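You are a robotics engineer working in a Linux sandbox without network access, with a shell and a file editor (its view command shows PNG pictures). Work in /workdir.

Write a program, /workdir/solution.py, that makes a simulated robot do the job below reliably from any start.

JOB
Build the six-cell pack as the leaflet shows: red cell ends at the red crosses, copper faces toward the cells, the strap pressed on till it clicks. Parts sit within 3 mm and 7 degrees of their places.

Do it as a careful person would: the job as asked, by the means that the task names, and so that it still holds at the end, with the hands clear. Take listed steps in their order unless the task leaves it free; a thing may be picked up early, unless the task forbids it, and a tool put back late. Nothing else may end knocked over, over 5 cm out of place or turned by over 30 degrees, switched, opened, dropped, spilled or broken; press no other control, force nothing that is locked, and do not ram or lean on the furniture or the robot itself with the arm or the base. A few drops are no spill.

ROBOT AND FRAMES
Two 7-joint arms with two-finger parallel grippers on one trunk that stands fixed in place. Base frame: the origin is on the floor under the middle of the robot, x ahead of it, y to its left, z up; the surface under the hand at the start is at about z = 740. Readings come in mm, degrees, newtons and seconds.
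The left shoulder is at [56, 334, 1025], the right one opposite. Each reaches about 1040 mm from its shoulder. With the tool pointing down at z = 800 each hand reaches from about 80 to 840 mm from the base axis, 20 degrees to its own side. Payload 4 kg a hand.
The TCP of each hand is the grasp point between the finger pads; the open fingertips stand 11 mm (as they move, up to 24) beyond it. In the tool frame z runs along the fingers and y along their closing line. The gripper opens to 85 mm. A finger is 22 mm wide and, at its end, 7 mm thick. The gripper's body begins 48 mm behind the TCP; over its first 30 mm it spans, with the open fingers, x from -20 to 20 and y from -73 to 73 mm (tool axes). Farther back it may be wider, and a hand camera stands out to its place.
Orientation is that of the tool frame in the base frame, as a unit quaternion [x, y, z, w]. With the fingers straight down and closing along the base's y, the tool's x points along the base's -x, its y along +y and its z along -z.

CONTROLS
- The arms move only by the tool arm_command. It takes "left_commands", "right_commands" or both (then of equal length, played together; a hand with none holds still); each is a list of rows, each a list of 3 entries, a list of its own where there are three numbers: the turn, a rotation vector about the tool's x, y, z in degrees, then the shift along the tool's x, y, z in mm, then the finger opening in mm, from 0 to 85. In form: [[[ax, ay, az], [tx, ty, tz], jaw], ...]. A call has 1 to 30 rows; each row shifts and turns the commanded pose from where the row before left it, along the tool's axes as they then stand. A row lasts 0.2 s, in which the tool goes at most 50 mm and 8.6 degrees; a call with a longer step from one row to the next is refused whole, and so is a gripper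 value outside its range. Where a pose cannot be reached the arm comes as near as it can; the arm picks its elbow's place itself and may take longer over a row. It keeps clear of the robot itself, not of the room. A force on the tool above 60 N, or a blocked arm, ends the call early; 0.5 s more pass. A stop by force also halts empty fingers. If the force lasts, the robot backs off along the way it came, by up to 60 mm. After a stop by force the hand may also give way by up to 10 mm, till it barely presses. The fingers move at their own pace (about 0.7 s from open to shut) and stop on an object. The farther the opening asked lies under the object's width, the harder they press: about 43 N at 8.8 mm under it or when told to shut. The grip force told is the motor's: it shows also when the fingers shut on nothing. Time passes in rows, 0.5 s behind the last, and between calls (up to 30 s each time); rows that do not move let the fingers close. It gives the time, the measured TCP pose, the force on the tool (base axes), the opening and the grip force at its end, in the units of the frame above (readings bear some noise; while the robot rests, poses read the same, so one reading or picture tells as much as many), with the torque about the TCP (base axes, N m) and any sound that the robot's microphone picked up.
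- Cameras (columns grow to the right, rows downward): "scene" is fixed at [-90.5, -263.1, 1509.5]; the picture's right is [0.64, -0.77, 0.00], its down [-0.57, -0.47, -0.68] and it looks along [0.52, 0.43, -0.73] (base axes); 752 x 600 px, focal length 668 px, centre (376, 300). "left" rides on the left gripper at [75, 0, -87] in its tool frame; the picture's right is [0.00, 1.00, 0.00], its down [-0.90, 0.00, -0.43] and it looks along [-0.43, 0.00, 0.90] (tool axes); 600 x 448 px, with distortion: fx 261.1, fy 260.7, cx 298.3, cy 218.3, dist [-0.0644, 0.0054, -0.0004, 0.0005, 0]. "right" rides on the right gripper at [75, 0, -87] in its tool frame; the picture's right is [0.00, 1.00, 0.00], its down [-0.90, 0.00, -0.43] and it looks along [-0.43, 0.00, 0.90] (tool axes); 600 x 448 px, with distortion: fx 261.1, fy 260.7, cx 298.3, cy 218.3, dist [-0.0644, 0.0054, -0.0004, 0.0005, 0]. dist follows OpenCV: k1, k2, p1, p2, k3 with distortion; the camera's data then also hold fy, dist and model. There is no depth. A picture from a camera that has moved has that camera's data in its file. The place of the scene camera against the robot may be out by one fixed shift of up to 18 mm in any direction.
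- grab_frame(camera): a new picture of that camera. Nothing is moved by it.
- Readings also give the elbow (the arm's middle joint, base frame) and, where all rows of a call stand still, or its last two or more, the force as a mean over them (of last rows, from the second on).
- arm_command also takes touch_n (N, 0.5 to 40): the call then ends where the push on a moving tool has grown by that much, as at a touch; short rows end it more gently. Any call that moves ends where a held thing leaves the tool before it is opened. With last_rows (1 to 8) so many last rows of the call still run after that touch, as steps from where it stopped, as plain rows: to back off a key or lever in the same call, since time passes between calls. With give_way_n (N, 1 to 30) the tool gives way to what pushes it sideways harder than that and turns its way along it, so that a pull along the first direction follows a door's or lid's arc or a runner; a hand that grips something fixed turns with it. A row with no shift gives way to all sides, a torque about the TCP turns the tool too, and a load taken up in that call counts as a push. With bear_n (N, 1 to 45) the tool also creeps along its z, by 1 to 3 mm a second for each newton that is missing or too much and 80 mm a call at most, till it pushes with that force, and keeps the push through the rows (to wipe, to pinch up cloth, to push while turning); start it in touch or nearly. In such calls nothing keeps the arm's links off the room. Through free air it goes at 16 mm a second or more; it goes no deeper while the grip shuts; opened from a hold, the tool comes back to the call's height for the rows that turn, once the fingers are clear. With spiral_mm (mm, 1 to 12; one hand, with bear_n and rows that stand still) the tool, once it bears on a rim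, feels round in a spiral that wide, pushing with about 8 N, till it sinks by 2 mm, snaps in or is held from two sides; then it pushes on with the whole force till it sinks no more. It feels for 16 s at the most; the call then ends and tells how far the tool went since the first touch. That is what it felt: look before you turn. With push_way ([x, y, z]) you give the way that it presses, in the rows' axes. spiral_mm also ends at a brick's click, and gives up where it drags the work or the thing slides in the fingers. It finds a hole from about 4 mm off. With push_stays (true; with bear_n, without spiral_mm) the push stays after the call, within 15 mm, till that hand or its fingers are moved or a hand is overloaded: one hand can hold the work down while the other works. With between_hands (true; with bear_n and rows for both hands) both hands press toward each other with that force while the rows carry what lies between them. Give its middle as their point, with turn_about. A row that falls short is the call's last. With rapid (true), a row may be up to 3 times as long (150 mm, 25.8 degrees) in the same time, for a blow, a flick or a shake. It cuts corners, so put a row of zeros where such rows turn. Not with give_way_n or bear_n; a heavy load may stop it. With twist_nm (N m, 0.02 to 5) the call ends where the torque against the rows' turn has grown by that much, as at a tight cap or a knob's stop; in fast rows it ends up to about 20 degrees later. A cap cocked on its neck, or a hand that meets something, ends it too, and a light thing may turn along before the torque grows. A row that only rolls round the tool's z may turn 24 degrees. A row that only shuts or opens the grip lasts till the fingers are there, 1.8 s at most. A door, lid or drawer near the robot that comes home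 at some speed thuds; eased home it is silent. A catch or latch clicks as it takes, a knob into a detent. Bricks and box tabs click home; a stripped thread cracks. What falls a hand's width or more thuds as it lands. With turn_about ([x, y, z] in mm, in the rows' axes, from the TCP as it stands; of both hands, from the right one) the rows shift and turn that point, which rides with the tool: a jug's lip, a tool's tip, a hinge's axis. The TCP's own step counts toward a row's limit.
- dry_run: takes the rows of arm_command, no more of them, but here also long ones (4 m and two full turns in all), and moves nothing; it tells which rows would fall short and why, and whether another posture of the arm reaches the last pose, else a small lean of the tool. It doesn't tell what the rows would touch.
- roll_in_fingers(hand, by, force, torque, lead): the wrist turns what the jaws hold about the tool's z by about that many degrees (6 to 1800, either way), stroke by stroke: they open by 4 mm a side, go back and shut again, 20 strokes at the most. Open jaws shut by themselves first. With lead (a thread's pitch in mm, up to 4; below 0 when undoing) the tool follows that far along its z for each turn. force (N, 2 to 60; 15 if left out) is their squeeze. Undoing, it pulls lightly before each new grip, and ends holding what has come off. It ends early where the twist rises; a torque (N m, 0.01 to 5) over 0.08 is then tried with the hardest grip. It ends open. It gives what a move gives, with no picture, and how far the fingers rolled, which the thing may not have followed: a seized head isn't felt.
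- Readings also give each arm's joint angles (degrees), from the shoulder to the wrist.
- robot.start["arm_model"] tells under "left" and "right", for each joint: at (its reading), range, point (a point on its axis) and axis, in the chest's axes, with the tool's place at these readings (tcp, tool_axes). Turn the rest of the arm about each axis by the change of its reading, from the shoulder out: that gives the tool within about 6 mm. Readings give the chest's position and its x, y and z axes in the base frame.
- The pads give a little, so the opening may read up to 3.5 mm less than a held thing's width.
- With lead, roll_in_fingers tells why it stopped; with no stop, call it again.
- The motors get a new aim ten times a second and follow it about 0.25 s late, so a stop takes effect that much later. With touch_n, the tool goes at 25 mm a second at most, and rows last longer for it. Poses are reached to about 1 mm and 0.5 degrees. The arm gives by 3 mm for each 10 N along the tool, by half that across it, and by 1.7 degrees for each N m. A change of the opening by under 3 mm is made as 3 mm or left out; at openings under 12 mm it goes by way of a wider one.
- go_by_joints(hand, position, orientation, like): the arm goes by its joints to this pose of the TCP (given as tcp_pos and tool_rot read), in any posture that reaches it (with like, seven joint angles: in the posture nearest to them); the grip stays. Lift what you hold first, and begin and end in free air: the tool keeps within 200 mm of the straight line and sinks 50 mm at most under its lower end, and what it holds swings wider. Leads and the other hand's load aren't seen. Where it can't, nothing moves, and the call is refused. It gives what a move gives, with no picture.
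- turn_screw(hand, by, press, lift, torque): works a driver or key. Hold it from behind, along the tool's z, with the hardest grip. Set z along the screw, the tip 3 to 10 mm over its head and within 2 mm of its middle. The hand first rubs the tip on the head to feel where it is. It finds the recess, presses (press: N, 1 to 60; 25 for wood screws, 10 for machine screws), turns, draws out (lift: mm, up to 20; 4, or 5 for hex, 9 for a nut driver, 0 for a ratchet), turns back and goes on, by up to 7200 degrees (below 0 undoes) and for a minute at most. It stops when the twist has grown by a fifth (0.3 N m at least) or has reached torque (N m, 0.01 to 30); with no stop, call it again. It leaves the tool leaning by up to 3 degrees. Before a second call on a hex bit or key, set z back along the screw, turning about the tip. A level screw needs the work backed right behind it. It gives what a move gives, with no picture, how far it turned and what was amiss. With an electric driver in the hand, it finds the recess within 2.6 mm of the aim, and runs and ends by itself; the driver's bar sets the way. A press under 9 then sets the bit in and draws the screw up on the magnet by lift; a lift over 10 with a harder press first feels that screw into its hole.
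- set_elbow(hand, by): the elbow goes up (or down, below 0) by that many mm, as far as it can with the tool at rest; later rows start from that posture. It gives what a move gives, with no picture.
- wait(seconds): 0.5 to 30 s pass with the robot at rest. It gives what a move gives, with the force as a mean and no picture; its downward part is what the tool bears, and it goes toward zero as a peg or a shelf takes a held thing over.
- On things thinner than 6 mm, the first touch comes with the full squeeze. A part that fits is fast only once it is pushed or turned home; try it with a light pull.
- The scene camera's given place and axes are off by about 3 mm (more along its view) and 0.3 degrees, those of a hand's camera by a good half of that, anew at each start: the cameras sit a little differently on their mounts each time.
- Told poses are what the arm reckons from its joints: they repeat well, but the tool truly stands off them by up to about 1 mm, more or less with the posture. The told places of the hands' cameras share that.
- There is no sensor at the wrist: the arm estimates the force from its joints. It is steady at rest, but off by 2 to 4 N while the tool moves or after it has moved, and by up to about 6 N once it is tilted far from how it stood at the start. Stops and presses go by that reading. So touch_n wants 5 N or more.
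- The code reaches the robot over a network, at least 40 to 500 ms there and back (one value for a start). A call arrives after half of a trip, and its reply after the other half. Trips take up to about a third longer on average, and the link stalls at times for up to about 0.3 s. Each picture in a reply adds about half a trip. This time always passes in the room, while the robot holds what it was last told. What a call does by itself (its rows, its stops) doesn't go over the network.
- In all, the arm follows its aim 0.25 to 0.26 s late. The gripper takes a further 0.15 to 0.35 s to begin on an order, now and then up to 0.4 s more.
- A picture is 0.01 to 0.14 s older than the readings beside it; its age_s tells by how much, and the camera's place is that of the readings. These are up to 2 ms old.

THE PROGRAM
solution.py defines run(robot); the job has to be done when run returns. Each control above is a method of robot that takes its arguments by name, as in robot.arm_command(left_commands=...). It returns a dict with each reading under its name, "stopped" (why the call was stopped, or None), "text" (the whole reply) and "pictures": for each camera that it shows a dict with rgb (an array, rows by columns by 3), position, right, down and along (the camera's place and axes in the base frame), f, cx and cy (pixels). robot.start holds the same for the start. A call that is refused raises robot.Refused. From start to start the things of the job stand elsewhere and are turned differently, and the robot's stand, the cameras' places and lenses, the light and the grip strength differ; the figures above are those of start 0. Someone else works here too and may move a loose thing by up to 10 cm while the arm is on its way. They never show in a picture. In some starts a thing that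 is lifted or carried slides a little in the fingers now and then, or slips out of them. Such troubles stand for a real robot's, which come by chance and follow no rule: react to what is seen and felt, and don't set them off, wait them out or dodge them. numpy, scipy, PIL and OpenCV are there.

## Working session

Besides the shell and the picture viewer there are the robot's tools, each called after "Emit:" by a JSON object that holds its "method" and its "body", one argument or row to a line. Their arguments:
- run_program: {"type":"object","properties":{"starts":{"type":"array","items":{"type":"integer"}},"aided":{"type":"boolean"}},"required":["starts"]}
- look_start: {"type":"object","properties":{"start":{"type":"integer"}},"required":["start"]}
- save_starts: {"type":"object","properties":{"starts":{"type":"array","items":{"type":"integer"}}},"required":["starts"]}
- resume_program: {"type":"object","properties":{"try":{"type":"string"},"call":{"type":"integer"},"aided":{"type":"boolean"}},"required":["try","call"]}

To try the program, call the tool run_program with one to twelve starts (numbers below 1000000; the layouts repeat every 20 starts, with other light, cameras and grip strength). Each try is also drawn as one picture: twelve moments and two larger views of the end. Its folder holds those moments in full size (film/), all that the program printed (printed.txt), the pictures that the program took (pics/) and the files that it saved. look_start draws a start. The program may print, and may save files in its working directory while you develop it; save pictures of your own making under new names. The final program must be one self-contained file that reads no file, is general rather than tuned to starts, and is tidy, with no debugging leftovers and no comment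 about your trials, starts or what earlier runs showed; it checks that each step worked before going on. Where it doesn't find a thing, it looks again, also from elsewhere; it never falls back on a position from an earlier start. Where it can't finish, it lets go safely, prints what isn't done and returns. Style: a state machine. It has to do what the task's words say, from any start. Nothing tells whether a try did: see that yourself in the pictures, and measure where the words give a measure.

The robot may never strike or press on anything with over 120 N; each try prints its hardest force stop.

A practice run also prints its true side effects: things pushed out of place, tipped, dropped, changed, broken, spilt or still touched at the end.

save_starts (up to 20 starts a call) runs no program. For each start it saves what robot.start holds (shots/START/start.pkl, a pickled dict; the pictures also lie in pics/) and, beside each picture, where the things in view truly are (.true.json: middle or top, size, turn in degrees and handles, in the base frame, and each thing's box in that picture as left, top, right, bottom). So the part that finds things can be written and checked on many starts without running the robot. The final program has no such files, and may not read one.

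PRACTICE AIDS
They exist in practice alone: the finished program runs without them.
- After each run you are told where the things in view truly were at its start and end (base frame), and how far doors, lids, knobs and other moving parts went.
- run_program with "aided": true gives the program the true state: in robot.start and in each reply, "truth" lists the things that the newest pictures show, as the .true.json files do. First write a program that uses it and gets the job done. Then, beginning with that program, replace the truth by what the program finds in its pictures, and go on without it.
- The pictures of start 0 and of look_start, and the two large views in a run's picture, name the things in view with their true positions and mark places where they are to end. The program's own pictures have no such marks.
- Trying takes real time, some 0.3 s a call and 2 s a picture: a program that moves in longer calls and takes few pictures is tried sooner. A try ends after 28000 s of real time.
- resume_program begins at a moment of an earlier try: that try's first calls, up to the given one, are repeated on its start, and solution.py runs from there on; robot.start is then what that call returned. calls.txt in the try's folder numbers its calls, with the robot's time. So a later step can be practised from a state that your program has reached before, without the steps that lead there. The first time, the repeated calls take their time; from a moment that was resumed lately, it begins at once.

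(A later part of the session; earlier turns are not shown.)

```bash
cd /workdir; cat src/d_fit.py src/c_view.py
```

```text
# ---------------------------------------------------------------- fitting shapes to pictures

# How far a fit may take a part from its first guess: three shifts, three turns.
LOOSE = (15.0, 15.0, 3.0, 10.0, 10.0, 25.0)
LEVEL = (15.0, 15.0, 1.0, 0.1, 0.1, 10.0)
MOUNT_SLACK = (2.2, 2.2, 2.8, 0.35, 0.2, 0.2)
EDGE_BIAS = 0.5                            # pixels by which all edges of a view may stand in or out
# How far one view may truly stand off its told place.
FIXED, STEADY, SHAKY = (0.01,) * 6, (0.4, 0.4, 0.4, 0.08, 0.08, 0.12), (0.8, 0.8, 0.8, 0.15, 0.15, 0.2)


def neighbours(part, others, distance=90.0):
    return [other for other in others if other is not part and np.linalg.norm(other.centre - part.centre)
            < distance + other.shape.radius + part.shape.radius]


def beyond(points, eye):
    return eye + 3.0 * (points - eye)


def expected_edges(view, part, others):
    """The part's edge samples that should show: places in its frame, outward steps, colours."""
    shape, back = part.shape, inverse(part.pose)
    eye = carry(back, view.eye)
    flat = shape.normals.any(axis=1)
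    rays = unit(shape.points - eye)
    across = np.cross(shape.tangents, rays)
    rim = np.flatnonzero(~flat & (np.linalg.norm(across, axis=1) > 0.25))
    marks = np.flatnonzero(flat & ((shape.normals * rays).sum(axis=1) < -0.3))
    index = np.r_[rim, rim, marks]
    outward = np.vstack([unit(across[rim]), -unit(across[rim]), shape.outward[marks]])
    points = shape.points[index] + shape.radii[index, None] * outward
    probes = np.where(flat[index, None], points + 0.3 * shape.normals[index], beyond(points + 0.7 * outward, eye))
    shows = ~shape.hides(np.eye(4), probes, eye)
    shows &= ~(flat[index] & shape.hides(np.eye(4), probes + 1.2 * outward, eye))
    index, points, outward = index[shows], points[shows], outward[shows]
    placed = carry(part.pose, points + 1.2 * outward)
    shows = pick(view.clear, view.project(placed)) > 0.99
    for other in others:
        probes = [placed, carry(part.pose, points - 0.8 * outward)]
        if other.shape.colour == shape.colour:
            probes += [beyond(carry(part.pose, points + gap * outward), view.eye) for gap in (1.2, 3.5)]
        for probe in probes:
            shows &= ~other.shape.hides(other.pose, probe, view.eye)
    return points[shows], shape.tangents[index][shows], outward[shows], shape.colours[index][shows]


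def measure_edges(view, part, others, reach):
    """Looks for each expected edge within reach pixels.

    Gives the samples' places in the part's frame, the edges' normals and places in the picture,
    which of them were found, and their colours.
    """
    points, tangents, outward, colours = expected_edges(view, part, others)
    pixels = view.project(carry(part.pose, points))
    along = unit(view.project(carry(part.pose, points + tangents)) - pixels)
    normals = along[:, ::-1] * (1, -1)
    normals *= np.sign(((view.project(carry(part.pose, points + outward)) - pixels) * normals).sum(axis=1))[:, None]
    steps = np.arange(-reach - 2.0, reach + 2.1, 0.5)
    lines = pixels[:, None] + steps[None, :, None] * normals[:, None]
    profile = np.zeros(lines.shape[:2], np.float32)
    for colour in set(colours):
        profile[colours == colour] = pick(view.mask(colour), lines[colours == colour])
    drop = (profile[:, :-8] + profile[:, 1:-7] + profile[:, 2:-6]
            - profile[:, 6:-2] - profile[:, 7:-1] - profile[:, 8:]) / 3
    drop *= ndimage.minimum_filter1d(pick(view.clear, lines), 9, axis=1)[:, 4:-4]
    best = (ndimage.uniform_filter1d(drop, 3, axis=1) - 0.1 * np.abs(steps[4:-4]) / reach).argmax(axis=1)
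    found = drop[np.arange(len(best)), best] > 0.35
    pixels = pixels + steps[4:-4][best, None] * normals
    steps = np.arange(-2.0, 2.1, 0.5)
    for _ in range(2):
        rgb = pick(view.rgb, pixels[:, None] + steps[None, :, None] * normals[:, None])
        contrast = rgb[:, 0] - rgb[:, -1]
        inside = np.einsum("nsc,nc->ns", rgb - rgb[:, -1:], contrast) / ((contrast ** 2).sum(axis=1)[:, None] + 1.0)
        pixels = pixels + np.clip(0.5 * np.clip(inside, -0.2, 1.2).sum(axis=1) - 2.25, -1, 1)[:, None] * normals
    return points, normals, pixels, found & (np.linalg.norm(contrast, axis=1) > 10.0), colours


def edge_errors(view, placed, normals, pixels):
    """Pixel errors, their slopes by the points' places, and the error that counts as a match."""
    local = carry(inverse(view.pose), placed)
    depth = np.maximum(local[:, 2:], 5.0)
    errors = ((view.project(placed) - pixels) * normals).sum(axis=1)
    slopes = normals * np.diag(view.lens)[:2] / depth
    slopes = np.c_[slopes, -(slopes * local[:, :2] / depth).sum(axis=1)]
    return errors, slopes @ view.pose[:3, :3].T, 0.5 + 0.4 * view.lens[0, 0] / depth[:, 0]


def twist_slopes(frame, placed, slopes):
    slopes = slopes @ frame[:3, :3]
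    return np.c_[slopes, np.radians(np.cross(carry(inverse(frame), placed), slopes))]


def fit(part, views, others=(), slack=LOOSE, axes=np.eye(4), wobble=FIXED, reaches=(7, 4, 2.5, 2.5), camera=None):
    """Moves the part onto its edges in the views; gives the share and number of edges that match.

    The slack is meant along the given axes. Each view's wobble is fitted along, and so is the
    mount of a camera that is given. In the share, no one colour's edges outweigh the others'.
    """
    others = neighbours(part, others)
    moved = frame = shift(*(part.centre - axes[:3, 3])) @ axes
    first = nudge(twist_of(inverse(frame) @ part.pose))
    stiffness = np.diag(1.0 / np.r_[slack, MOUNT_SLACK, np.tile(wobble, len(views))] ** 2)
    for reach in reaches:
        edges = [measure_edges(view, part, others, reach) for view in views]
        for _ in range(3):
            offsets = [inverse(frame) @ moved, camera.correction if camera else np.eye(4)]
            matrix = stiffness.copy()
            pull = stiffness @ np.concatenate([twist_of(pose) for pose in offsets + [view.wobble for view in views]])
            matched, expected = Counter(), Counter()
            for index, (view, (points, normals, pixels, found, colours)) in enumerate(zip(views, edges), 2):
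                placed = carry(part.pose, points)
                errors, slopes, allowed = edge_errors(view, placed, normals, pixels)
                rows = np.zeros((len(points), len(pull)))
                rows[:, :6] = twist_slopes(moved, placed, slopes)
                rows[:, 6 * index:6 * index + 6] = -twist_slopes(view.pose, placed, slopes)
                rows[:, 6:12] = rows[:, 6 * index:6 * index + 6] * (view.camera is camera)
                weights = 0.5 * found / (1.0 + (errors / (0.25 * reach * allowed)) ** 2) / allowed ** 2
                common = weights / (weights.sum() + 1.0 / EDGE_BIAS ** 2)
                rows, errors = rows - common @ rows, errors - common @ errors
                matrix += rows.T @ (rows * weights[:, None])
                pull += rows.T @ (errors * weights)
                matched.update(colours[found & (np.abs(errors) < allowed)].tolist())
                expected.update(colours.tolist())
            steps = [nudge(step) for step in -np.linalg.solve(matrix, pull).reshape(-1, 6)]
            moved = moved @ steps[0]
            part.pose = moved @ first
            if camera:
                camera.correction = camera.correction @ steps[1]
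            for view, step in zip(views, steps[2:]):
                view.wobble = view.wobble @ step
    say = {colour: min(count, 40 * len(views)) for colour, count in expected.items()}
    share = sum(say[colour] * matched[colour] / expected[colour] for colour in say) / max(sum(say.values()), 1)
    return share, sum(matched.values())


def copies(views):
    """Stand-ins for the views, so that a fit's wobble does not stay with them."""
    return [copy.copy(view) for view in views]


def sense(part, views, others=()):
    """Above 0 where the views show the part's telling patches on its one side and not on the other."""
    shape, votes = part.shape, 0.0
    others = neighbours(part, others)
    for sign, pose in ((1, part.pose), (-1, part.pose @ turn(z=180))):
        spots, normals = carry(pose, shape.spots), shape.spot_normals @ pose[:3, :3].T
        for view in views:
            pixels = view.project(spots)
            weights = ramp((unit(view.eye - spots) * normals).sum(axis=1), 0.15, 0.5) * pick(view.clear, pixels)
            for other in others:
                weights *= ~other.shape.hides(other.pose, spots + 1.5 * normals, view.eye)
            nearness = 170.0 / np.linalg.norm(view.eye - part.centre)
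            shown = pick(view.mask(shape.spot_colour), pixels)
            votes += sign * nearness ** 2 * np.mean(weights * (2.5 * shown - 1.0))
    return votes


# ---------------------------------------------------------------- pictures

def ramp(values, zero, one):
    return np.clip((values - zero) / (one - zero), 0.0, 1.0)


def pick(image, pixels):
    """Interpolated values of an image at an array of (column, row) places."""
    flat = pixels.reshape(-1, 2).astype(np.float32)
    padded = np.vstack([flat, np.zeros((-len(flat) % 512 or 512, 2), np.float32)]).reshape(-1, 512, 2)
    values = cv2.remap(image, padded, None, cv2.INTER_LINEAR).reshape(-1, *image.shape[2:])
    return values[:len(flat)].reshape(pixels.shape[:-1] + image.shape[2:])


# Soft masks from the brightness against the table's, red over green (warm) and green over blue (golden).
COLOURS = {
    "yellow": lambda bright, warm, golden:
        ramp(golden, 0.30, 0.42) * ramp(warm, 0.40, 0.32) * ramp(warm, -0.02, 0.04),
    "copper": lambda bright, warm, golden:
        ramp(warm, 0.30, 0.38) * ramp(golden, 0.12, 0.19) * ramp(bright, 0.2, 0.35),
    "coppery": lambda bright, warm, golden:
        ramp(warm, 0.22, 0.34) * ramp(golden, 0.08, 0.17) * ramp(warm - golden, -0.18, -0.02),
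    "brass": lambda bright, warm, golden:
        ramp(warm, 0.06, 0.14) * ramp(golden, 0.15, 0.23) * ramp(bright, 0.2, 0.35),
    "red": lambda bright, warm, golden:
        ramp(warm - golden, 0.17, 0.33) * ramp(golden, 0.22, 0.14) * ramp(bright, 0.15, 0.25),
    "cross": lambda bright, warm, golden: ramp(warm - golden, 0.03, 0.3),
    "minus": lambda bright, warm, golden: ramp(cv2.GaussianBlur(bright, (0, 0), 5.0) / bright, 1.0, 1.6),
    "green": lambda bright, warm, golden: ramp(-warm, 0.08, 0.24) * ramp(golden, 0.0, 0.1),
    "blue": lambda bright, warm, golden:
        ramp(-warm - golden, 0.06, 0.26) * ramp(-golden, 0.0, 0.1) * ramp(bright, 0.15, 0.25),
    "dark": lambda bright, warm, golden:
        ramp(bright + 0.3 * ramp(warm, 0.13, 0.22), 0.66, 0.34) * ramp(warm, -0.35, -0.15),
    "glint": lambda bright, warm, golden:
        np.maximum(ramp(cv2.morphologyEx(bright, cv2.MORPH_TOPHAT, DISC), 0.08, 0.2), ramp(golden, 0.25, 0.31))
        * ramp(cv2.dilate(COLOURS["dark"](bright, warm, golden), DISC), 0.1, 0.6),
    "black": lambda bright, warm, golden:
        ramp(bright, 0.62, 0.36) * ramp(np.abs(warm) + np.abs(golden), 0.36, 0.24),
    "grey": lambda bright, warm, golden:
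        ramp(np.abs(warm) + np.abs(golden), 0.22, 0.14) * ramp(bright, 0.25, 0.4),
    "wood": lambda bright, warm, golden:
        ramp(warm + golden, 0.13, 0.2) * ramp(warm, -0.03, -0.01) * ramp(warm, 0.42, 0.35)
        * ramp(golden, 0.05, 0.1) * ramp(golden, 0.38, 0.31) * ramp(bright, 0.25, 0.38),
    "paper": lambda bright, warm, golden: ramp(np.abs(warm) + np.abs(golden), 0.25, 0.17) * ramp(bright, 0.5, 0.7),
    "brown": lambda bright, warm, golden: ramp(warm, 0.13, 0.23),
}
BLENDS = {"cell": ("green", "red"), "link": ("yellow", "copper"), "ring": ("brass",),
          "red terminal": ("red", "copper"), "black terminal": ("dark", "glint", "copper"),
          "pack": ("grey", "green", "red", "yellow", "copper", "black")}
DISC = cv2.getStructuringElement(cv2.MORPH_ELLIPSE, (7, 7))


class Camera:
    """What has been learnt about a hand's camera: its mounting error and its colour cast."""

    WOOD = np.array([1.0, 0.89, 0.70])

    def __init__(self):
        self.correction = np.eye(4)
        self.lever, self.casts = None, []

    def place(self, picture, tool):
        """The camera's pose, tied rigidly to the tool's, so that errors of the arm's readings cancel."""
        pose, axes = np.eye(4), [picture[axis] for axis in ("right", "down", "along")]
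        pose[:3, :3] = Rotation.from_matrix(np.transpose(axes)).as_matrix()
        if self.lever is None:
            self.lever = (picture["position"] - tool[:3, 3]) @ pose[:3, :3]
        return shift(*tool[:3, 3]) @ pose @ shift(*self.lever)

    def balance(self, rgb):
        """The picture with the table's wood at its standard hue, and the wood's brightness in it."""
        top = rgb[:rgb.shape[0] // 2:3, ::3].reshape(-1, 3) + 0.5
        green, blue = top[:, 1] / top[:, 0], top[:, 2] / top[:, 0]
        wood = top[(np.abs(green - 0.89) < 0.09) & (np.abs(blue - 0.7) < 0.12) & (top[:, 0] > 50)]
        level = 160.0
        if len(wood) > 300:
            level = np.median(wood[:, 0])
            unclipped = wood[wood[:, 0] < 245]
            if len(self.casts) < 8 and len(unclipped) > 300:
                self.casts.append(np.median(unclipped / unclipped[:, :1], axis=0))
        cast = np.median(self.casts, axis=0) if self.casts else self.WOOD
        return rgb * (self.WOOD / cast).astype(np.float32), level


class View:
    """An undistorted picture with its camera's place and soft masks of the parts' colours."""

    BORDER = 24

    def __init__(self, camera, picture, tool, width):
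        self.camera, self.tool, self.width = camera, tool, width
        self.told = camera.place(picture, tool)
        lens = np.array([[picture["f"], 0, picture["cx"]], [0, picture.get("fy", picture["f"]), picture["cy"]],
                         [0, 0, 1]], float)
        self.lens = lens + [[0, 0, self.BORDER], [0, 0, self.BORDER], [0, 0, 0]]
        rows, columns = picture["rgb"].shape[:2]
        self.size = (columns + 2 * self.BORDER, rows + 2 * self.BORDER)
        u, v = cv2.initUndistortRectifyMap(lens, np.array(picture.get("dist", np.zeros(5)), float), None,
                                           self.lens, self.size, cv2.CV_32FC1)
        rgb, self.level = camera.balance(picture["rgb"].astype(np.float32))
        self.rgb = cv2.remap(rgb, u, v, cv2.INTER_CUBIC, borderMode=cv2.BORDER_REPLICATE)
        self.framed = (u > 1) & (v > 1) & (u < columns - 2) & (v < rows - 2)
        self.masks, self.wobble = {}, np.eye(4)
        red, green, blue = cv2.split(np.maximum(cv2.GaussianBlur(self.rgb, (0, 0), 0.7), 0.0))
        value = np.maximum(np.maximum(red, green), blue) + 4.0
        self.tints = value / np.float32(self.level), (red - green) / value, (green - blue) / value
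        self.mask_hand()

    @property
    def pose(self):
        return self.told @ self.camera.correction @ self.wobble

    @property
    def eye(self):
        return self.pose[:3, 3]

    def project(self, points):
        local = carry(inverse(self.pose), points)
        return (local @ self.lens.T)[..., :2] / np.maximum(local[..., 2:], 5.0)

    def silhouette(self, solids, pose):
        image = np.zeros(self.size[::-1], np.uint8)
        for solid in solids:
            fill_hull(image, self.project(carry(pose, solid.corners)))
        return image

    def mask_hand(self):
        """Sets the mask of the pixels that show the room: inside the frame and not the hand."""
        hand = self.silhouette(finger_solids(self.width), self.tool)
        near = cv2.dilate(hand, np.ones((19, 19), np.uint8)) > 0
        hand = cv2.dilate(hand, np.ones((3, 3), np.uint8)) > 0
        hand |= near & ndimage.binary_dilation(self.mask("black") > 0.5) & self.beside_hand(hand)
        self.clear = (self.framed & ~hand).astype(np.float32)

    def beside_hand(self, hand):
        """Pixels where the hand's true outline may reach: all but those at the fingertips."""
        tips = self.project(carry(self.tool, [(0, 0, fingertip(self.width) - 22.0)]))[0]
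        return (np.arange(self.size[1]) > tips[1])[:, None] | (self.width > OPEN - 5)

    def mask(self, colour):
        if colour not in self.masks:
            self.masks[colour] = cv2.convertScaleAbs(self.classify(colour), alpha=255.0)
        return self.masks[colour] / np.float32(255.0)

    def classify(self, colour):
        if colour in BLENDS:
            blend = np.max([self.mask(name) for name in BLENDS[colour]], axis=0)
            return cv2.morphologyEx(blend, cv2.MORPH_CLOSE, DISC)
        return COLOURS[colour](*self.tints)

    def onto_plane(self, image, z, corner, cell, size):
        """The image laid on a level grid: row i, column j lies at corner + cell * (i, j)."""
        grid = np.array([[0, cell, corner[0]], [cell, 0, corner[1]], [0, 0, z], [0, 0, 1]], float)
        homography = self.lens @ (inverse(self.pose) @ grid)[:3]
        return cv2.warpPerspective(image, homography, size[::-1], flags=cv2.INTER_LINEAR | cv2.WARP_INVERSE_MAP)


def fill_hull(image, pixels):
    hull = cv2.convexHull(np.round(np.clip(pixels, -4000, 4000) * 16).astype(np.int32))
    cv2.fillConvexPoly(image, hull, 1, cv2.LINE_8, 4)
```

```bash
cd /workdir; cat src/b_shapes.py; cat w/rv.py; cat w/dev.py; cat w/t20.py; ps aux | grep python | head; nproc; ls runs
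```

```text
# ---------------------------------------------------------------- shapes

class Solid:
    """A convex body, given by its corners."""

    def __init__(self, corners):
        self.corners = np.array(corners, float)
        planes = np.unique(np.round(ConvexHull(self.corners).equations, 4) + 0.0, axis=0)
        self.normals, self.offsets = planes[:, :3], planes[:, 3]

    def distance(self, points):
        """Negative inside; outside, never more than the true distance."""
        return (points @ self.normals.T + self.offsets).max(axis=1)

    def hides(self, points, eye):
        near = points @ self.normals.T + self.offsets
        slope = (self.normals @ eye + self.offsets) - near
        share = -near / np.where(np.abs(slope) < 1e-9, 1e-9, slope)
        enters = np.where(slope < 0, share, 0.0).max(axis=1)
        leaves = np.where(slope < 0, 1.0, share).min(axis=1)
        return np.maximum(enters, 0.0) < np.minimum(leaves, 1.0)

    def grid(self, spacing, inset):
        low, high = self.corners.min(axis=0) + inset, self.corners.max(axis=0) - inset
        axes = [np.linspace(a, b, 1 + math.ceil((b - a) / spacing)) for a, b in zip(low, high)]
        return np.stack(np.meshgrid(*axes), axis=-1).reshape(-1, 3)

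    def skin(self, spacing):
        """Points all over the surface."""
        points = self.grid(spacing, 0.0)
        depth = self.distance(points)
        return points[(depth < 0.4) & (depth > -0.6 * spacing)]

    def core(self, spacing):
        """Points all through the inside."""
        points = self.grid(spacing, 1.2)
        return points[self.distance(points) < -1.0]


def block(xs, ys, zs):
    return Solid(list(itertools.product(xs, ys, zs)))


def sides(polygon):
    return zip(polygon, np.roll(polygon, -1, axis=0))


def circle(radius, count):
    angles = (np.arange(count) + 0.5) * 2 * math.pi / count
    return radius * np.c_[np.cos(angles), np.sin(angles)]


def rectangle(x0, x1, y0, y1):
    return np.array([[x0, y0], [x1, y0], [x1, y1], [x0, y1]], float)


class Shape:
    """Solids, those of them that make the outline (hull), and samples of the edges that can show.

    An outline edge shows where it lies on the silhouette; a mark's edge lies in a surface and
    has a fixed outward direction. Each sample names the colour on its inner side.
    """

    def __init__(self, name, colour, spacing, rounding):
        self.name, self.colour, self.spacing, self.rounding = name, colour, spacing, rounding
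        self.solids, self.hull, self.samples = [], [], []

    def edge(self, a, b, colour, radius=0.0, outward=(0, 0, 0), normal=(0, 0, 0)):
        length = np.linalg.norm(b - a)
        count = max(1, round((length - 2.0) / self.spacing))
        for along in length / 2 + (np.arange(count) - (count - 1) / 2) * self.spacing:
            self.samples.append((a + unit(b - a) * along, unit(b - a), radius, outward, normal, colour))

    def prism(self, polygon, z0, z1, outline=True):
        self.solids.append(Solid([(*corner, z) for corner in polygon for z in (z0, z1)]))
        if outline:
            self.hull.append(self.solids[-1])
            r = self.rounding
            inner = polygon - r * np.sign(polygon - polygon.mean(axis=0))
            for a, b in sides(inner):
                for start, end in (((*a, z0 + r), (*b, z0 + r)), ((*a, z1 - r), (*b, z1 - r)),
                                   ((*a, z0 + r), (*a, z1 - r))):
                    self.edge(np.array(start), np.array(end), self.colour, r)

    def rod(self, frame, radius, z0, z1, outline=False):
        """A cylinder about the frame's z axis."""
        self.solids.append(Solid(carry(frame, [(*p, z) for p in circle(radius, 16) for z in (z0, z1)])))
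        if outline:
            self.hull.append(self.solids[-1])
            r = self.rounding
            self.edge(*carry(frame, [(0, 0, z0), (0, 0, z1)]), self.colour, radius)
            for z in (z0 + r, z1 - r):
                for a, b in sides(carry(frame, [(*p, z) for p in circle(radius - 0.8 * r, 20)])):
                    self.edge(a, b, self.colour, r)

    def mark(self, polygon, z, colour, hole=False):
        """A patch on a surface that faces up; its corners run counter-clockwise."""
        for a, b in sides(np.c_[polygon, np.full(len(polygon), z)]):
            outward = np.cross(unit(b - a), (0, 0, -1 if hole else 1))
            self.edge(a, b, colour, 0.0, outward, (0, 0, 1))

    def patches(self, colour, spots, normals):
        """Places whose colour tells the shape from itself turned half round its z axis."""
        self.spot_colour, self.spots = colour, np.array(spots, float)
        self.spot_normals = unit(np.broadcast_to(normals, self.spots.shape))

    def finish(self):
        self.points, self.tangents, self.radii, self.outward, self.normals, self.colours = (
            np.array(column) for column in zip(*self.samples))
        self.corners = np.vstack([solid.corners for solid in self.solids])
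        self.box = block(*zip(self.corners.min(axis=0), self.corners.max(axis=0)))
        self.centre = self.box.corners.mean(axis=0)
        self.radius = np.linalg.norm(self.corners - self.centre, axis=1).max()
        self.core = np.vstack([solid.core(4.0) for solid in self.hull])
        return self

    def hides(self, pose, points, eye):
        back = inverse(pose)
        points, eye = carry(back, points), carry(back, eye)
        hidden = self.box.hides(points, eye)
        if hidden.any():
            hidden[hidden] = np.any([solid.hides(points[hidden], eye) for solid in self.solids], axis=0)
        return hidden


# Links and terminals: x along the part, y toward the copper, z up from the foot.
HALF_THICK, COPPER_TOP, BODY_HEIGHT, TAB_TOP, RING_TOP = 4.5, 17.0, 23.7, 36.0, 38.0
CELL_RADIUS, CELL_HALF = 11.5, 21.5
STRAP_THICK, RIB_HALF, RIB_TOP = 6.0, 26.0, 19.0
# Cradle: y along the row of bays, the red square at -x, +y; z up from the table.
PITCH, FLOOR, RIM, SLOT_X, POST_Y, POST_SHOULDER = 26.8, 5.0, 14.6, 28.75, 92.0, 28.0
BAY_Y = [(2.5 - bay) * PITCH for bay in range(6)]
CROSS_SIDE = [-1, 1, -1, 1, -1, 1]


def contact_shape(name, copper, half, tab, pads, ring):
    shape = Shape(name, name, 2.0, 1.0)
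    shape.prism(rectangle(-half, half, -HALF_THICK, HALF_THICK), 0.0, BODY_HEIGHT)
    shape.prism(rectangle(-tab, tab, -HALF_THICK, HALF_THICK), BODY_HEIGHT - 2.0, TAB_TOP)
    for x in pads:
        shape.prism(rectangle(x - 5, x + 5, HALF_THICK - 1, HALF_THICK + 2), 7.0, COPPER_TOP, outline=False)
    if ring:
        shape.rod(np.eye(4), 3.8, TAB_TOP, RING_TOP)
    shape.patches(copper, [(x, HALF_THICK + 1, z) for x in np.linspace(9 - half, half - 9, 7) for z in (10, 12, 14)],
                  (0, 1, 0))
    return shape.finish()


def cell_shape():
    """The cell lies along x, its red end toward +x."""
    shape = Shape("cell", "cell", 2.0, 1.0)
    shape.rod(turn(y=90), CELL_RADIUS, -20.3, 20.7, outline=True)
    shape.rod(turn(y=90), 4.0, -CELL_HALF, CELL_HALF)
    around = np.c_[np.zeros(16), circle(1.0, 16)]
    shape.patches("red", CELL_RADIUS * around + (15, 0, 0), around)
    return shape.finish()


def strap_shape():
    shape = Shape("strap", "blue", 2.5, 0.5)
    end = [(102, -7), (102, 7), (98, 11), (-98, 11)]
    shape.prism(np.array(end + [(-x, -y) for x, y in end], float), 0.0, STRAP_THICK)
    shape.prism(rectangle(-RIB_HALF, RIB_HALF, -4, 4), STRAP_THICK - 2.0, RIB_TOP)
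    shape.patches("blue", [(0, 0, RIB_TOP)], (0, 0, 1))
    return shape.finish()


def cradle_shape(filled=()):
    """The cradle, with the parts of the filled seats as bodies that hide its edges."""
    shape = Shape("cradle", "grey", 2.5, 0.5)
    end = 3 * PITCH + 1.8
    shape.prism(rectangle(-36.8, 36.8, -102, 102), 0.0, FLOOR)
    for side in (-1, 1):
        shape.prism(rectangle(*sorted((side * 34.4, side * 36.8)), -end, end), FLOOR - 2, RIM)
        shape.prism(rectangle(*sorted((side * 22.5, side * 23.7)), -end, end), FLOOR, FLOOR + 3, outline=False)
        shape.rod(shift(y=side * POST_Y), 6.0, FLOOR, POST_SHOULDER)
        shape.rod(shift(y=side * POST_Y), 3.0, POST_SHOULDER, 38.0)
        shape.mark(rectangle(-34.3, -16.3, side * 93.2 - 7, side * 93.2 + 7), FLOOR, "red" if side > 0 else "dark")
    for wall in range(7):
        y = (3 - wall) * PITCH
        shape.prism(rectangle(-24, 24, y - 1.3, y + 1.3), FLOOR, RIM + 2, outline=False)
        for side in (-1, 1):
            if wall in (0, 6) or (wall % 2 == 0) == (side > 0):
                shape.prism(rectangle(*sorted((side * 24, side * 35)), y - 1.3, y + 1.3), FLOOR, RIM,
                            outline=False)
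    arm = [(6, -1.2), (6, 1.2), (1.2, 1.2)]
    cross = np.vstack([carry(turn(z=90 * k), np.c_[arm, np.zeros(3)])[:, :2] for k in range(4)])
    for y, side in zip(BAY_Y, CROSS_SIDE):
        shape.mark(cross + (13 * side, y), FLOOR, "cross")
        shape.mark(rectangle(-1.2, 1.2, -6, 6) + (-13 * side, y), FLOOR, "minus")
    for seat in filled:
        shape.solids += [Solid(carry(seat.pose, solid.corners)) for solid in seat.shape.solids]
    shape.patches("red", [(x, y, FLOOR) for x in (-30, -25, -20) for y in (90, 93, 96)], (0, 0, 1))
    return shape.finish()


CELL, STRAP, CRADLE = cell_shape(), strap_shape(), cradle_shape()
LINK = contact_shape("link", "coppery", 25.0, 10.0, (-PITCH / 2, PITCH / 2), ring=False)
RED_TERMINAL = contact_shape("red terminal", "copper", 11.5, 7.0, (0.0,), ring=True)
BLACK_TERMINAL = contact_shape("black terminal", "coppery", 11.5, 7.0, (0.0,), ring=True)
TERMINALS = (RED_TERMINAL, BLACK_TERMINAL)
CONTACTS = (LINK,) + TERMINALS


@dataclass(eq=False)
class Part:
    shape: Shape
    pose: np.ndarray

    @property
    def centre(self):
        return carry(self.pose, self.shape.centre)


def slot(shape, side, y):
    return Part(shape, shift(side * SLOT_X, y, FLOOR) @ turn(z=90 * side))


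# The parts' places in the cradle's frame, in the leaflet's order.
SEATS = ([Part(CELL, shift(0, y, FLOOR + CELL_RADIUS) @ turn(z=90 - 90 * side)) for y, side in zip(BAY_Y, CROSS_SIDE)]
         + [slot(LINK, 1, k * PITCH) for k in (0, 2, -2)] + [slot(LINK, -1, k * PITCH) for k in (1, -1)]
         + [slot(BLACK_TERMINAL, -1, BAY_Y[-1]), slot(RED_TERMINAL, -1, BAY_Y[0]),
            Part(STRAP, shift(z=POST_SHOULDER) @ turn(z=90))])


# ---------------------------------------------------------------- the hand

OPEN, PAD_HALF = 85.0, 11.0
WIDE = 15.0     # by how much the jaws open beyond a part's width, where there is room


def fingertip(width):
    """How far the fingertips stand beyond the TCP at this opening."""
    return 11.0 + 0.93 * (math.sqrt(57.15 ** 2 - (width / 2 - 4.9) ** 2) - 43.0)


def finger_solids(width):
    """Both fingers with their linkages, the two pads first, and the palm; in tool axes."""
    gap, tip = width / 2, fingertip(width)
    knuckle = (57.0 + 0.12 * width, -62.0 - 0.26 * width)

    def bar(a, b, radius):
        return [np.add(end, offset) for end in (a, b) for offset in circle(radius, 4) * 1.3]

    pieces = [(PAD_HALF, [(gap, tip), (gap + 7, tip), (gap + 9, tip - 37), (gap, tip - 37)]),
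              (14.0, [(gap, tip - 36), (gap + 9, tip - 34), (gap + 31, tip - 41), (gap + 31, tip - 53),
                      (gap, tip - 53)]),
              (19.5, bar((13, -77), (gap + 8, tip - 45), 7.0)),
              (14.0, bar((gap + 25, tip - 48), knuckle, 7.5) + [(30, -90), (gap + 8, tip - 50)])]
    solids = [Solid([(x, side * y, z) for y, z in outline for x in (-half, half)])
              for half, outline in pieces for side in (-1, 1)]
    return solids + [block((-20, 20), (-32, 32), (-92, -46))]


WRIST_SOLIDS = [block((-39, 39), (-39, 39), (-260, -92)), block((-56, -30), (-16, 16), (-119, -81)),
                block((38, 99), (-17, 17), (-125, -81)), block((30, 82), (-48, 48), (-168, -137)),
                block((-62, 62), (-62, 62), (-370, -255))]


@lru_cache(maxsize=None)
def pad_points(width):
    return np.vstack([solid.skin(3.5) for solid in finger_solids(width)[:2]])


@lru_cache(maxsize=None)
def hand_points(width):
    """Points on the whole hand at this opening, in tool axes."""
    spacings = [(solid, 7.0) for solid in finger_solids(width)[2:]] + [(solid, 14.0) for solid in WRIST_SOLIDS]
    skins = [np.vstack([solid.skin(spacing), solid.corners]) for solid, spacing in spacings]
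    return np.vstack([pad_points(width)] + skins)


"""python w/rv.py run n1 n2 ... : overlays of logged views"""
import sys, pickle, glob
sys.path.insert(0,'/workdir/w')
from S import *
import S
SH={s.name:s for s in (CELL,STRAP,LINK,RED_TERMINAL,BLACK_TERMINAL)}
def rundir(r):
    return '/workdir/runs/'+r if isinstance(r,str) and '_' in r else sorted(glob.glob('/workdir/runs/%03d_*'%int(r)))[0]
_cams={}
def lv(run,n):
    d=pickle.load(open('%s/v%03d.pkl'%(rundir(run),n),'rb'))
    pic=dict(d['pic']); pic['rgb']=cv2.imdecode(pic['rgb'],1)
    cam=Camera(); cam.correction=d['corr']; cam.casts=list(d['casts']); cam.lever=d.get('lever')
    v=View(cam,pic,d['pose'],d['w']); v.d=d; v.raw=pic['rgb']; v.n=n
    v.filled=[SEATS[i] for i in d['filled']]
    v.pack=Part(cradle_shape(v.filled),d['pack']) if d['pack'] is not None else None
    v.loose=[Part(SH[n],p) for n,p in d['loose']]
    v.part=Part(SH[d['part'][0]],d['part'][1]) if d['part'] else None
    v.held=Part(v.part.shape,v.tool@d['in_hand']) if v.part and d['in_hand'] is not None and d['state'] in('insert','set_down','aim') else None
    return v
def draw(v,parts,centre=None,r=110,sc=3,reach=2.5,others=None):
    img=np.clip(v.rgb*170/v.level,0,255).astype(np.uint8)[...,::-1]
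    c=v.project(np.array([centre]))[0] if centre is not None else np.array(v.size)/2
    x0,y0=(c-r).astype(int)
    M=np.array([[sc,0,-x0*sc+(sc-1)/2],[0,sc,-y0*sc+(sc-1)/2]],float)
    out=cv2.warpAffine(img,M,(2*r*sc,2*r*sc),flags=cv2.INTER_CUBIC)
    T=lambda p:tuple(int(round(x)) for x in M@np.r_[p,1])
    for p in parts:
        pts,nr,px,found,_=measure_edges(v,p,[o for o in (others if others is not None else parts) if o is not p],reach)
        e=v.project(carry(p.pose,pts))
        for a,b,f in zip(e,px,found):
            if f: cv2.line(out,T(a),T(b),(255,255,0),1)
            cv2.circle(out,T(a),1,(0,255,0) if f else (255,0,255),-1)
    cv2.putText(out,'%d %s'%(v.n,v.d['state']),(5,20),0,0.6,(255,255,255),2)
    return out
def mont(ims,cols=3,name='/workdir/m.png'):
    while len(ims)%cols: ims.append(np.zeros_like(ims[0]))
    cv2.imwrite(name,np.vstack([np.hstack(ims[i:i+cols]) for i in range(0,len(ims),cols)]))
def main():
    ims=[]
    args=[a for a in sys.argv[2:] if not a.startswith('-')]
    full='-f' in sys.argv
    for n in map(int,args):
        v=lv(sys.argv[1],n)
        parts=[p for p in (v.pack,v.held or v.part) if p] if '-r' not in sys.argv else []
        cen=(v.held or v.part or v.pack).centre if not full else None
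        ims.append(draw(v,parts,cen,*((250,1) if full else (84,3))))
    mont(ims,min(3,len(ims)))
def wire(v,lines,centre,rx,ry,sc,gain=1.0):
    img=np.clip(255*(np.maximum(v.rgb,0)*gain/v.level*0.7)**0.7,0,255).astype(np.uint8)[...,::-1]
    c=v.project(np.array([centre]))[0]; x0,y0=(c-(rx,ry)).astype(int)
    M=np.array([[sc,0,-x0*sc],[0,sc,-y0*sc]],float)
    out=cv2.warpAffine(img,M,(2*rx*sc,2*ry*sc),flags=cv2.INTER_CUBIC)
    for pts,col in lines:
        for p in v.project(pts):
            cv2.circle(out,tuple(np.round(M@np.r_[p,1]).astype(int)),1,col,-1)
    return out
def seg(pose,a,b,d=2.0):
    a,b=np.array(a,float),np.array(b,float); return carry(pose,np.linspace(a,b,2+int(np.linalg.norm(b-a)/d)))
if __name__=='__main__': main()


# ================= development logging (not part of the final file)
import pickle, time, os, traceback
np.set_printoptions(suppress=True, precision=2, linewidth=170)
_Q = [0]; _S = [0]; _J = [None]; _N = [0]; _T0 = time.process_time()
def _log(*a):
    j = _J[0]
    print('[%6.1f c%.0f]' % (j.readings.get('clock', 0) if j else 0, time.process_time() - _T0), *a, flush=True)
_flog = open('log.txt', 'w')
def _dbg(*a):
    j = _J[0]
    print('[%6.1f]' % (j.readings.get('clock', 0) if j else 0), *a, file=_flog, flush=True)
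def _look(self):
    self.wait()
    reply = self.robot.grab_frame(camera=self.name); picture = reply["pictures"][self.name]
    j = _J[0]; _N[0] += 1
    pic = dict(picture); pic['rgb'] = cv2.imencode('.png', picture['rgb'])[1]
    pickle.dump(dict(pic=pic, pose=self.pose, w=self.width, hand=self.name, corr=self.camera.correction, lever=self.camera.lever, casts=list(self.camera.casts), state=j._state,
                     pack=j.pack.pose if j.pack else None, filled=[SEATS.index(s) for s in j.filled], loose=[(p.shape.name, p.pose) for p in j.loose],
                     in_hand=j.in_hand, truth=reply.get('truth'), part=(j.move.part.shape.name, j.move.part.pose) if j.move else None), open('v%03d.pkl' % _N[0], 'wb'))
    _dbg('  view', _N[0], self.name, self.pose[:3, 3].round(), 'yaw %.0f' % (heading(self.pose[:3, 1]) - 90), 'q %.0f %.0f %.0f' % tuple(np.array(self.reading('joint angles'))[[0, 1, 6]]))
    if reply.get('truth') and j._state not in ('survey',):
        T = [t for t in reply['truth'] if t['name'] == 'cell cradle']
        if j.move:
            c = (self.pose @ j.in_hand @ shift(*j.move.part.shape.centre))[:3, 3] if self.held_width else j.move.part.centre
            T += sorted([t for t in reply['truth'] if t['name'].endswith(j.move.part.shape.name)], key=lambda t: np.linalg.norm(np.array(t['centre']) - c))[:1]
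        _dbg('    truth', *['%s %d %d %d y%d t%d;' % (t['name'][-6:], *t['centre'], t['yaw'], t.get('tilt', 0)) for t in T])
    return View(self.camera, picture, self.pose, self.width)
Arm.look = _look
def _wrap_state(name):
    f = getattr(Job, name)
    def g(self):
        self._state = name; _dbg('STATE', name)
        try:
            r = f(self)
        except Trouble as t:
            _dbg('  TROUBLE', name, t); raise
        m = self.move
        if name == 'choose' and m:
            _dbg('  move', m.part.shape.name, m.part.centre, 'tilt %.0f' % angle_between(m.part.pose[:3, 2], [0, 0, 1]), m.arm.name, 'grip', grips(m.part.shape).index(m.grip),
                 'cost %.0f' % m.cost, 'seat %d' % SEATS.index(m.seat) if m.seat else 'STOP %s up %.1f' % (m.target[:3, 3], m.target[2, 2]))
        if name == 'locate':
            _dbg('  loose', [(p.shape.name[:3], p.centre.round().astype(int).tolist()) for p in self.loose], 'pack', twist_of(self.pack.pose))
        if name == 'calibrate':
            _dbg('  cam', [twist_of(a.camera.correction) for a in self.arms])
        return r
    g.__name__ = name
    setattr(Job, name, g)
for _n in ('survey find_cradle locate calibrate choose examine search grasp set_down aim insert turn_round put_back follow_cradle press release verify recover finish inspect').split():
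    if hasattr(Job, _n): _wrap_state(_n)
_fit = fit
def fit(part, views, *a, **k):
    p0 = part.pose.copy(); c0 = part.centre
    r = _fit(part, views, *a, **k); _fits.append(r); _L[0] = np.r_[part.centre - c0, rotation_vector(part.pose @ inverse(p0))].round(1)
    if _J[0]._state not in ('locate', 'find_cradle') and not _Q[0]:
        _dbg('    fit', part.shape.name, len(views), '%.2f %d' % r, 'at', part.centre.round(1), 'd', (part.centre - c0).round(1), rotation_vector(part.pose @ inverse(p0)).round(1))
    return r
_find = find
def find(shape, *a, **k):
    _Q[0] += 1; r = _find(shape, *a, **k); _Q[0] -= 1
    _dbg('    find', shape.name, [('%.2f' % m, p.centre.round().astype(int).tolist()) for m, p in r])
    return r
_sense = sense
def sense(part, views, *a):
    r = _sense(part, views, *a)
    _S[0] = r
    if _J[0]._state not in ('locate', 'find_cradle') and not _Q[0]: _dbg('    sense %.2f' % r)
    return r
_settle = settle
def settle(part, views, *a):
    c0, p0 = part.centre, part.pose
    _Q[0] += 1; r = _settle(part, views, *a); _Q[0] -= 1
    if not _Q[0]: _dbg('    settle', part.shape.name, '%.2f sense %.2f' % (r, _S[0]), 'at', part.centre.round(1), 'd', (part.centre - c0).round(1), rotation_vector(part.pose @ inverse(p0)).round(1), 'tilt %.1f' % angle_between(part.pose[:3, 2], [0, 0, 1]))
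    return r
_mh = Job.measure_held
_fits = []
def _mh2(self, view):
    p0 = self.in_hand; _fits.clear()
    _Q[0] += 1; r = _mh(self, view); _Q[0] -= 1
    c = self.move.part.shape.centre
    _dbg('    held', self.move.part.shape.name, r, 'first %.2f %d' % _fits[0], 'best %.2f of %d' % (max(_fits)[0], len(_fits)), 'at', self.move.part.centre.round(1), 'dtool', (carry(self.in_hand, c) - carry(p0, c)).round(1), rotation_vector(self.in_hand @ inverse(p0)).round(1))
    return r
Job.measure_held = _mh2
_sits = Job.sits
def _sits2(self, seat, views):
    _fits.clear(); _fits.append((0, 0)); _S[0] = 9; _F[0] = 9
    _Q[0] += 1; r = _sits(self, seat, views); _Q[0] -= 1
    _dbg('    sits', SEATS.index(seat), r, '%.2f %d' % _fits[-1], 'fill %.2f sense %.2f' % (_F[0], _S[0]), 'off', _L[0])
    return r
Job.sits = _sits2
_F = [0]; _L = [0]; _filling = filling
def filling(*a):
    _F[0] = _filling(*a); return _F[0]
_feel = Arm.feel_to
def _feel_to(self, goal, step=2.0):
    r = _feel(self, goal, step)
    _dbg('    feel off', (self.pose[:3, 3] - goal[:3, 3]).round(1), 'Fz %.0f' % self.reading('force')[2], 'w %.1f' % self.width)
    return r
Arm.feel_to = _feel_to
_note = Arm.note
def _note2(self, reply):
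    heard = [l for l in reply['text'].split('\n') if 'heard' in l]
    if reply['stopped'] or heard: _dbg('    stopped:', 'touch' if 'as was asked' in str(reply['stopped']) else str(reply['stopped'])[:150], heard, 'w', reply[self.name + '_gripper_width'], 'F', reply[self.name + '_force'])
    return _note(self, reply)
Arm.note = _note2
_route = Job.route
def _route2(self, arm, goal):
    r = _route(self, arm, goal)
    if r[1] < 12: _dbg('    route room', r[1], arm.name, arm.pose[:3, 3], goal[:3, 3])
    return r
Job.route = _route2
_print = print
def run(robot):
    j = Job(robot); _J[0] = j; j._state = ''
    j.MOST_TROUBLES, j.MOST_STEPS = 14, 330
    try:
        j.run()
    except Exception:
        traceback.print_exc(file=_flog); print(traceback.format_exc()[-700:])
    _log('end', 'pictures', _N[0], 'troubles', j.troubles, 'steps', j.steps)
"""survey regression: matches of the true terminals, and false finds, over all logged surveys"""
import sys,json
from rv import *
from multiprocessing import Pool
def truth(layout,name):
    out=[]
    for f in glob.glob('/workdir/shots/%d/pics/*.true.json'%layout):
        d=json.load(open(f)); d=d if isinstance(d,list) else next(v for v in d.values() if isinstance(v,list))
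        for t in d:
            c=t.get('centre',t.get('middle'))
            if t['name'].endswith(name) and t['name']!='pack strap' and all(np.linalg.norm(np.subtract(c,o))>5 for o in out): out.append(c)
    return np.array(out,float)
def one(run):
    vs=[lv(run,k) for k in range(1,15)]
    if any(v.d['state']!='survey' for v in vs) or lv(run,15).pack is None: return None
    cam={}
    for v in vs: v.camera.correction=np.eye(4)
    b=Bench(vs); out=[]; last=lv(run,15); order=[CELL,STRAP,LINK,RED_TERMINAL,BLACK_TERMINAL]
    for name in sys.argv[1].split(','):
        T=truth(int(run.split('start')[1])%20,name)
        if not len(T): continue
        for th in (False,True):
            r=find(SH[name],vs,[Part(CRADLE,last.d['pack'])]+[p for p in last.loose if order.index(p.shape)<order.index(SH[name])],b,BENCH,th)
            good=[max([m for m,p in r if np.linalg.norm(p.centre-t)<9],default=0) for t in T]
            bad,at=max([(m,p.centre.round().tolist()) for m,p in r if np.linalg.norm(T-p.centre,axis=1).min()>=9],default=(0,0))
            out.append((run,name,th,min(good),bad,at))
    return out
runs=[d.split('/')[-1] for d in sorted(glob.glob('/workdir/runs/0[12]*_*')) if glob.glob(d+'/v015.pkl') and int(d.split('/')[-1][:3])>=14]
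runs=list({r.split('start')[1]:r for r in runs}.values())
if __name__=='__main__':
    with Pool(2) as P: R=sum([r for r in P.map(one,runs) if r],[])
    for name in sys.argv[1].split(','):
        for th in (False,True):
            a=np.array([r[3:5] for r in R if r[1]==name and r[2]==th])
            print(name,th,len(a),'true',np.sort(a[:,0])[:8].round(2),'med %.2f'%np.median(a[:,0]),'false',np.sort(a[:,1])[-6:].round(2))
    for r in R:
        if r[3]<max(0.62,r[4]+0.12): print(*r[:3],'%.2f %.2f'%r[3:5],r[5])
agent    14470  0.0  0.0   4320  2676 ?        S    23:03   0:00 grep python
2
002_start1
003_start0
004_start0
005_start0
006_start0
007_start12
007_start8
008_start13
008_start17
008_start18
008_start2
008_start5
008_start6
008_start7
008_start8
009_start1
010_start1
011_start1
012_start1
013_start0
013_start6
014_start22
014_start23
014_start24
014_start25
014_start27
014_start28
014_start29
014_start30
014_start31
014_start32
015_start27
016_start27
017_start42
017_start43
017_start45
017_start47
017_start48
017_start50
017_start52
017_start58
018_start45
019_start58
020_start47
021_start58
022_start60
022_start66
022_start68
022_start73
022_start74
022_start76
022_start77
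022_start79
023_start101
023_start105
023_start107
023_start108
023_start111
023_start114
023_start115
023_start118
024_start120
024_start122
024_start123
024_start124
024_start126
024_start129
024_start130
024_start132
025_start133
025_start136
025_start137
025_start139
025_start141
025_start144
026_start133
026_start137
026_start139
026_start144
026_start145
026_start151
```

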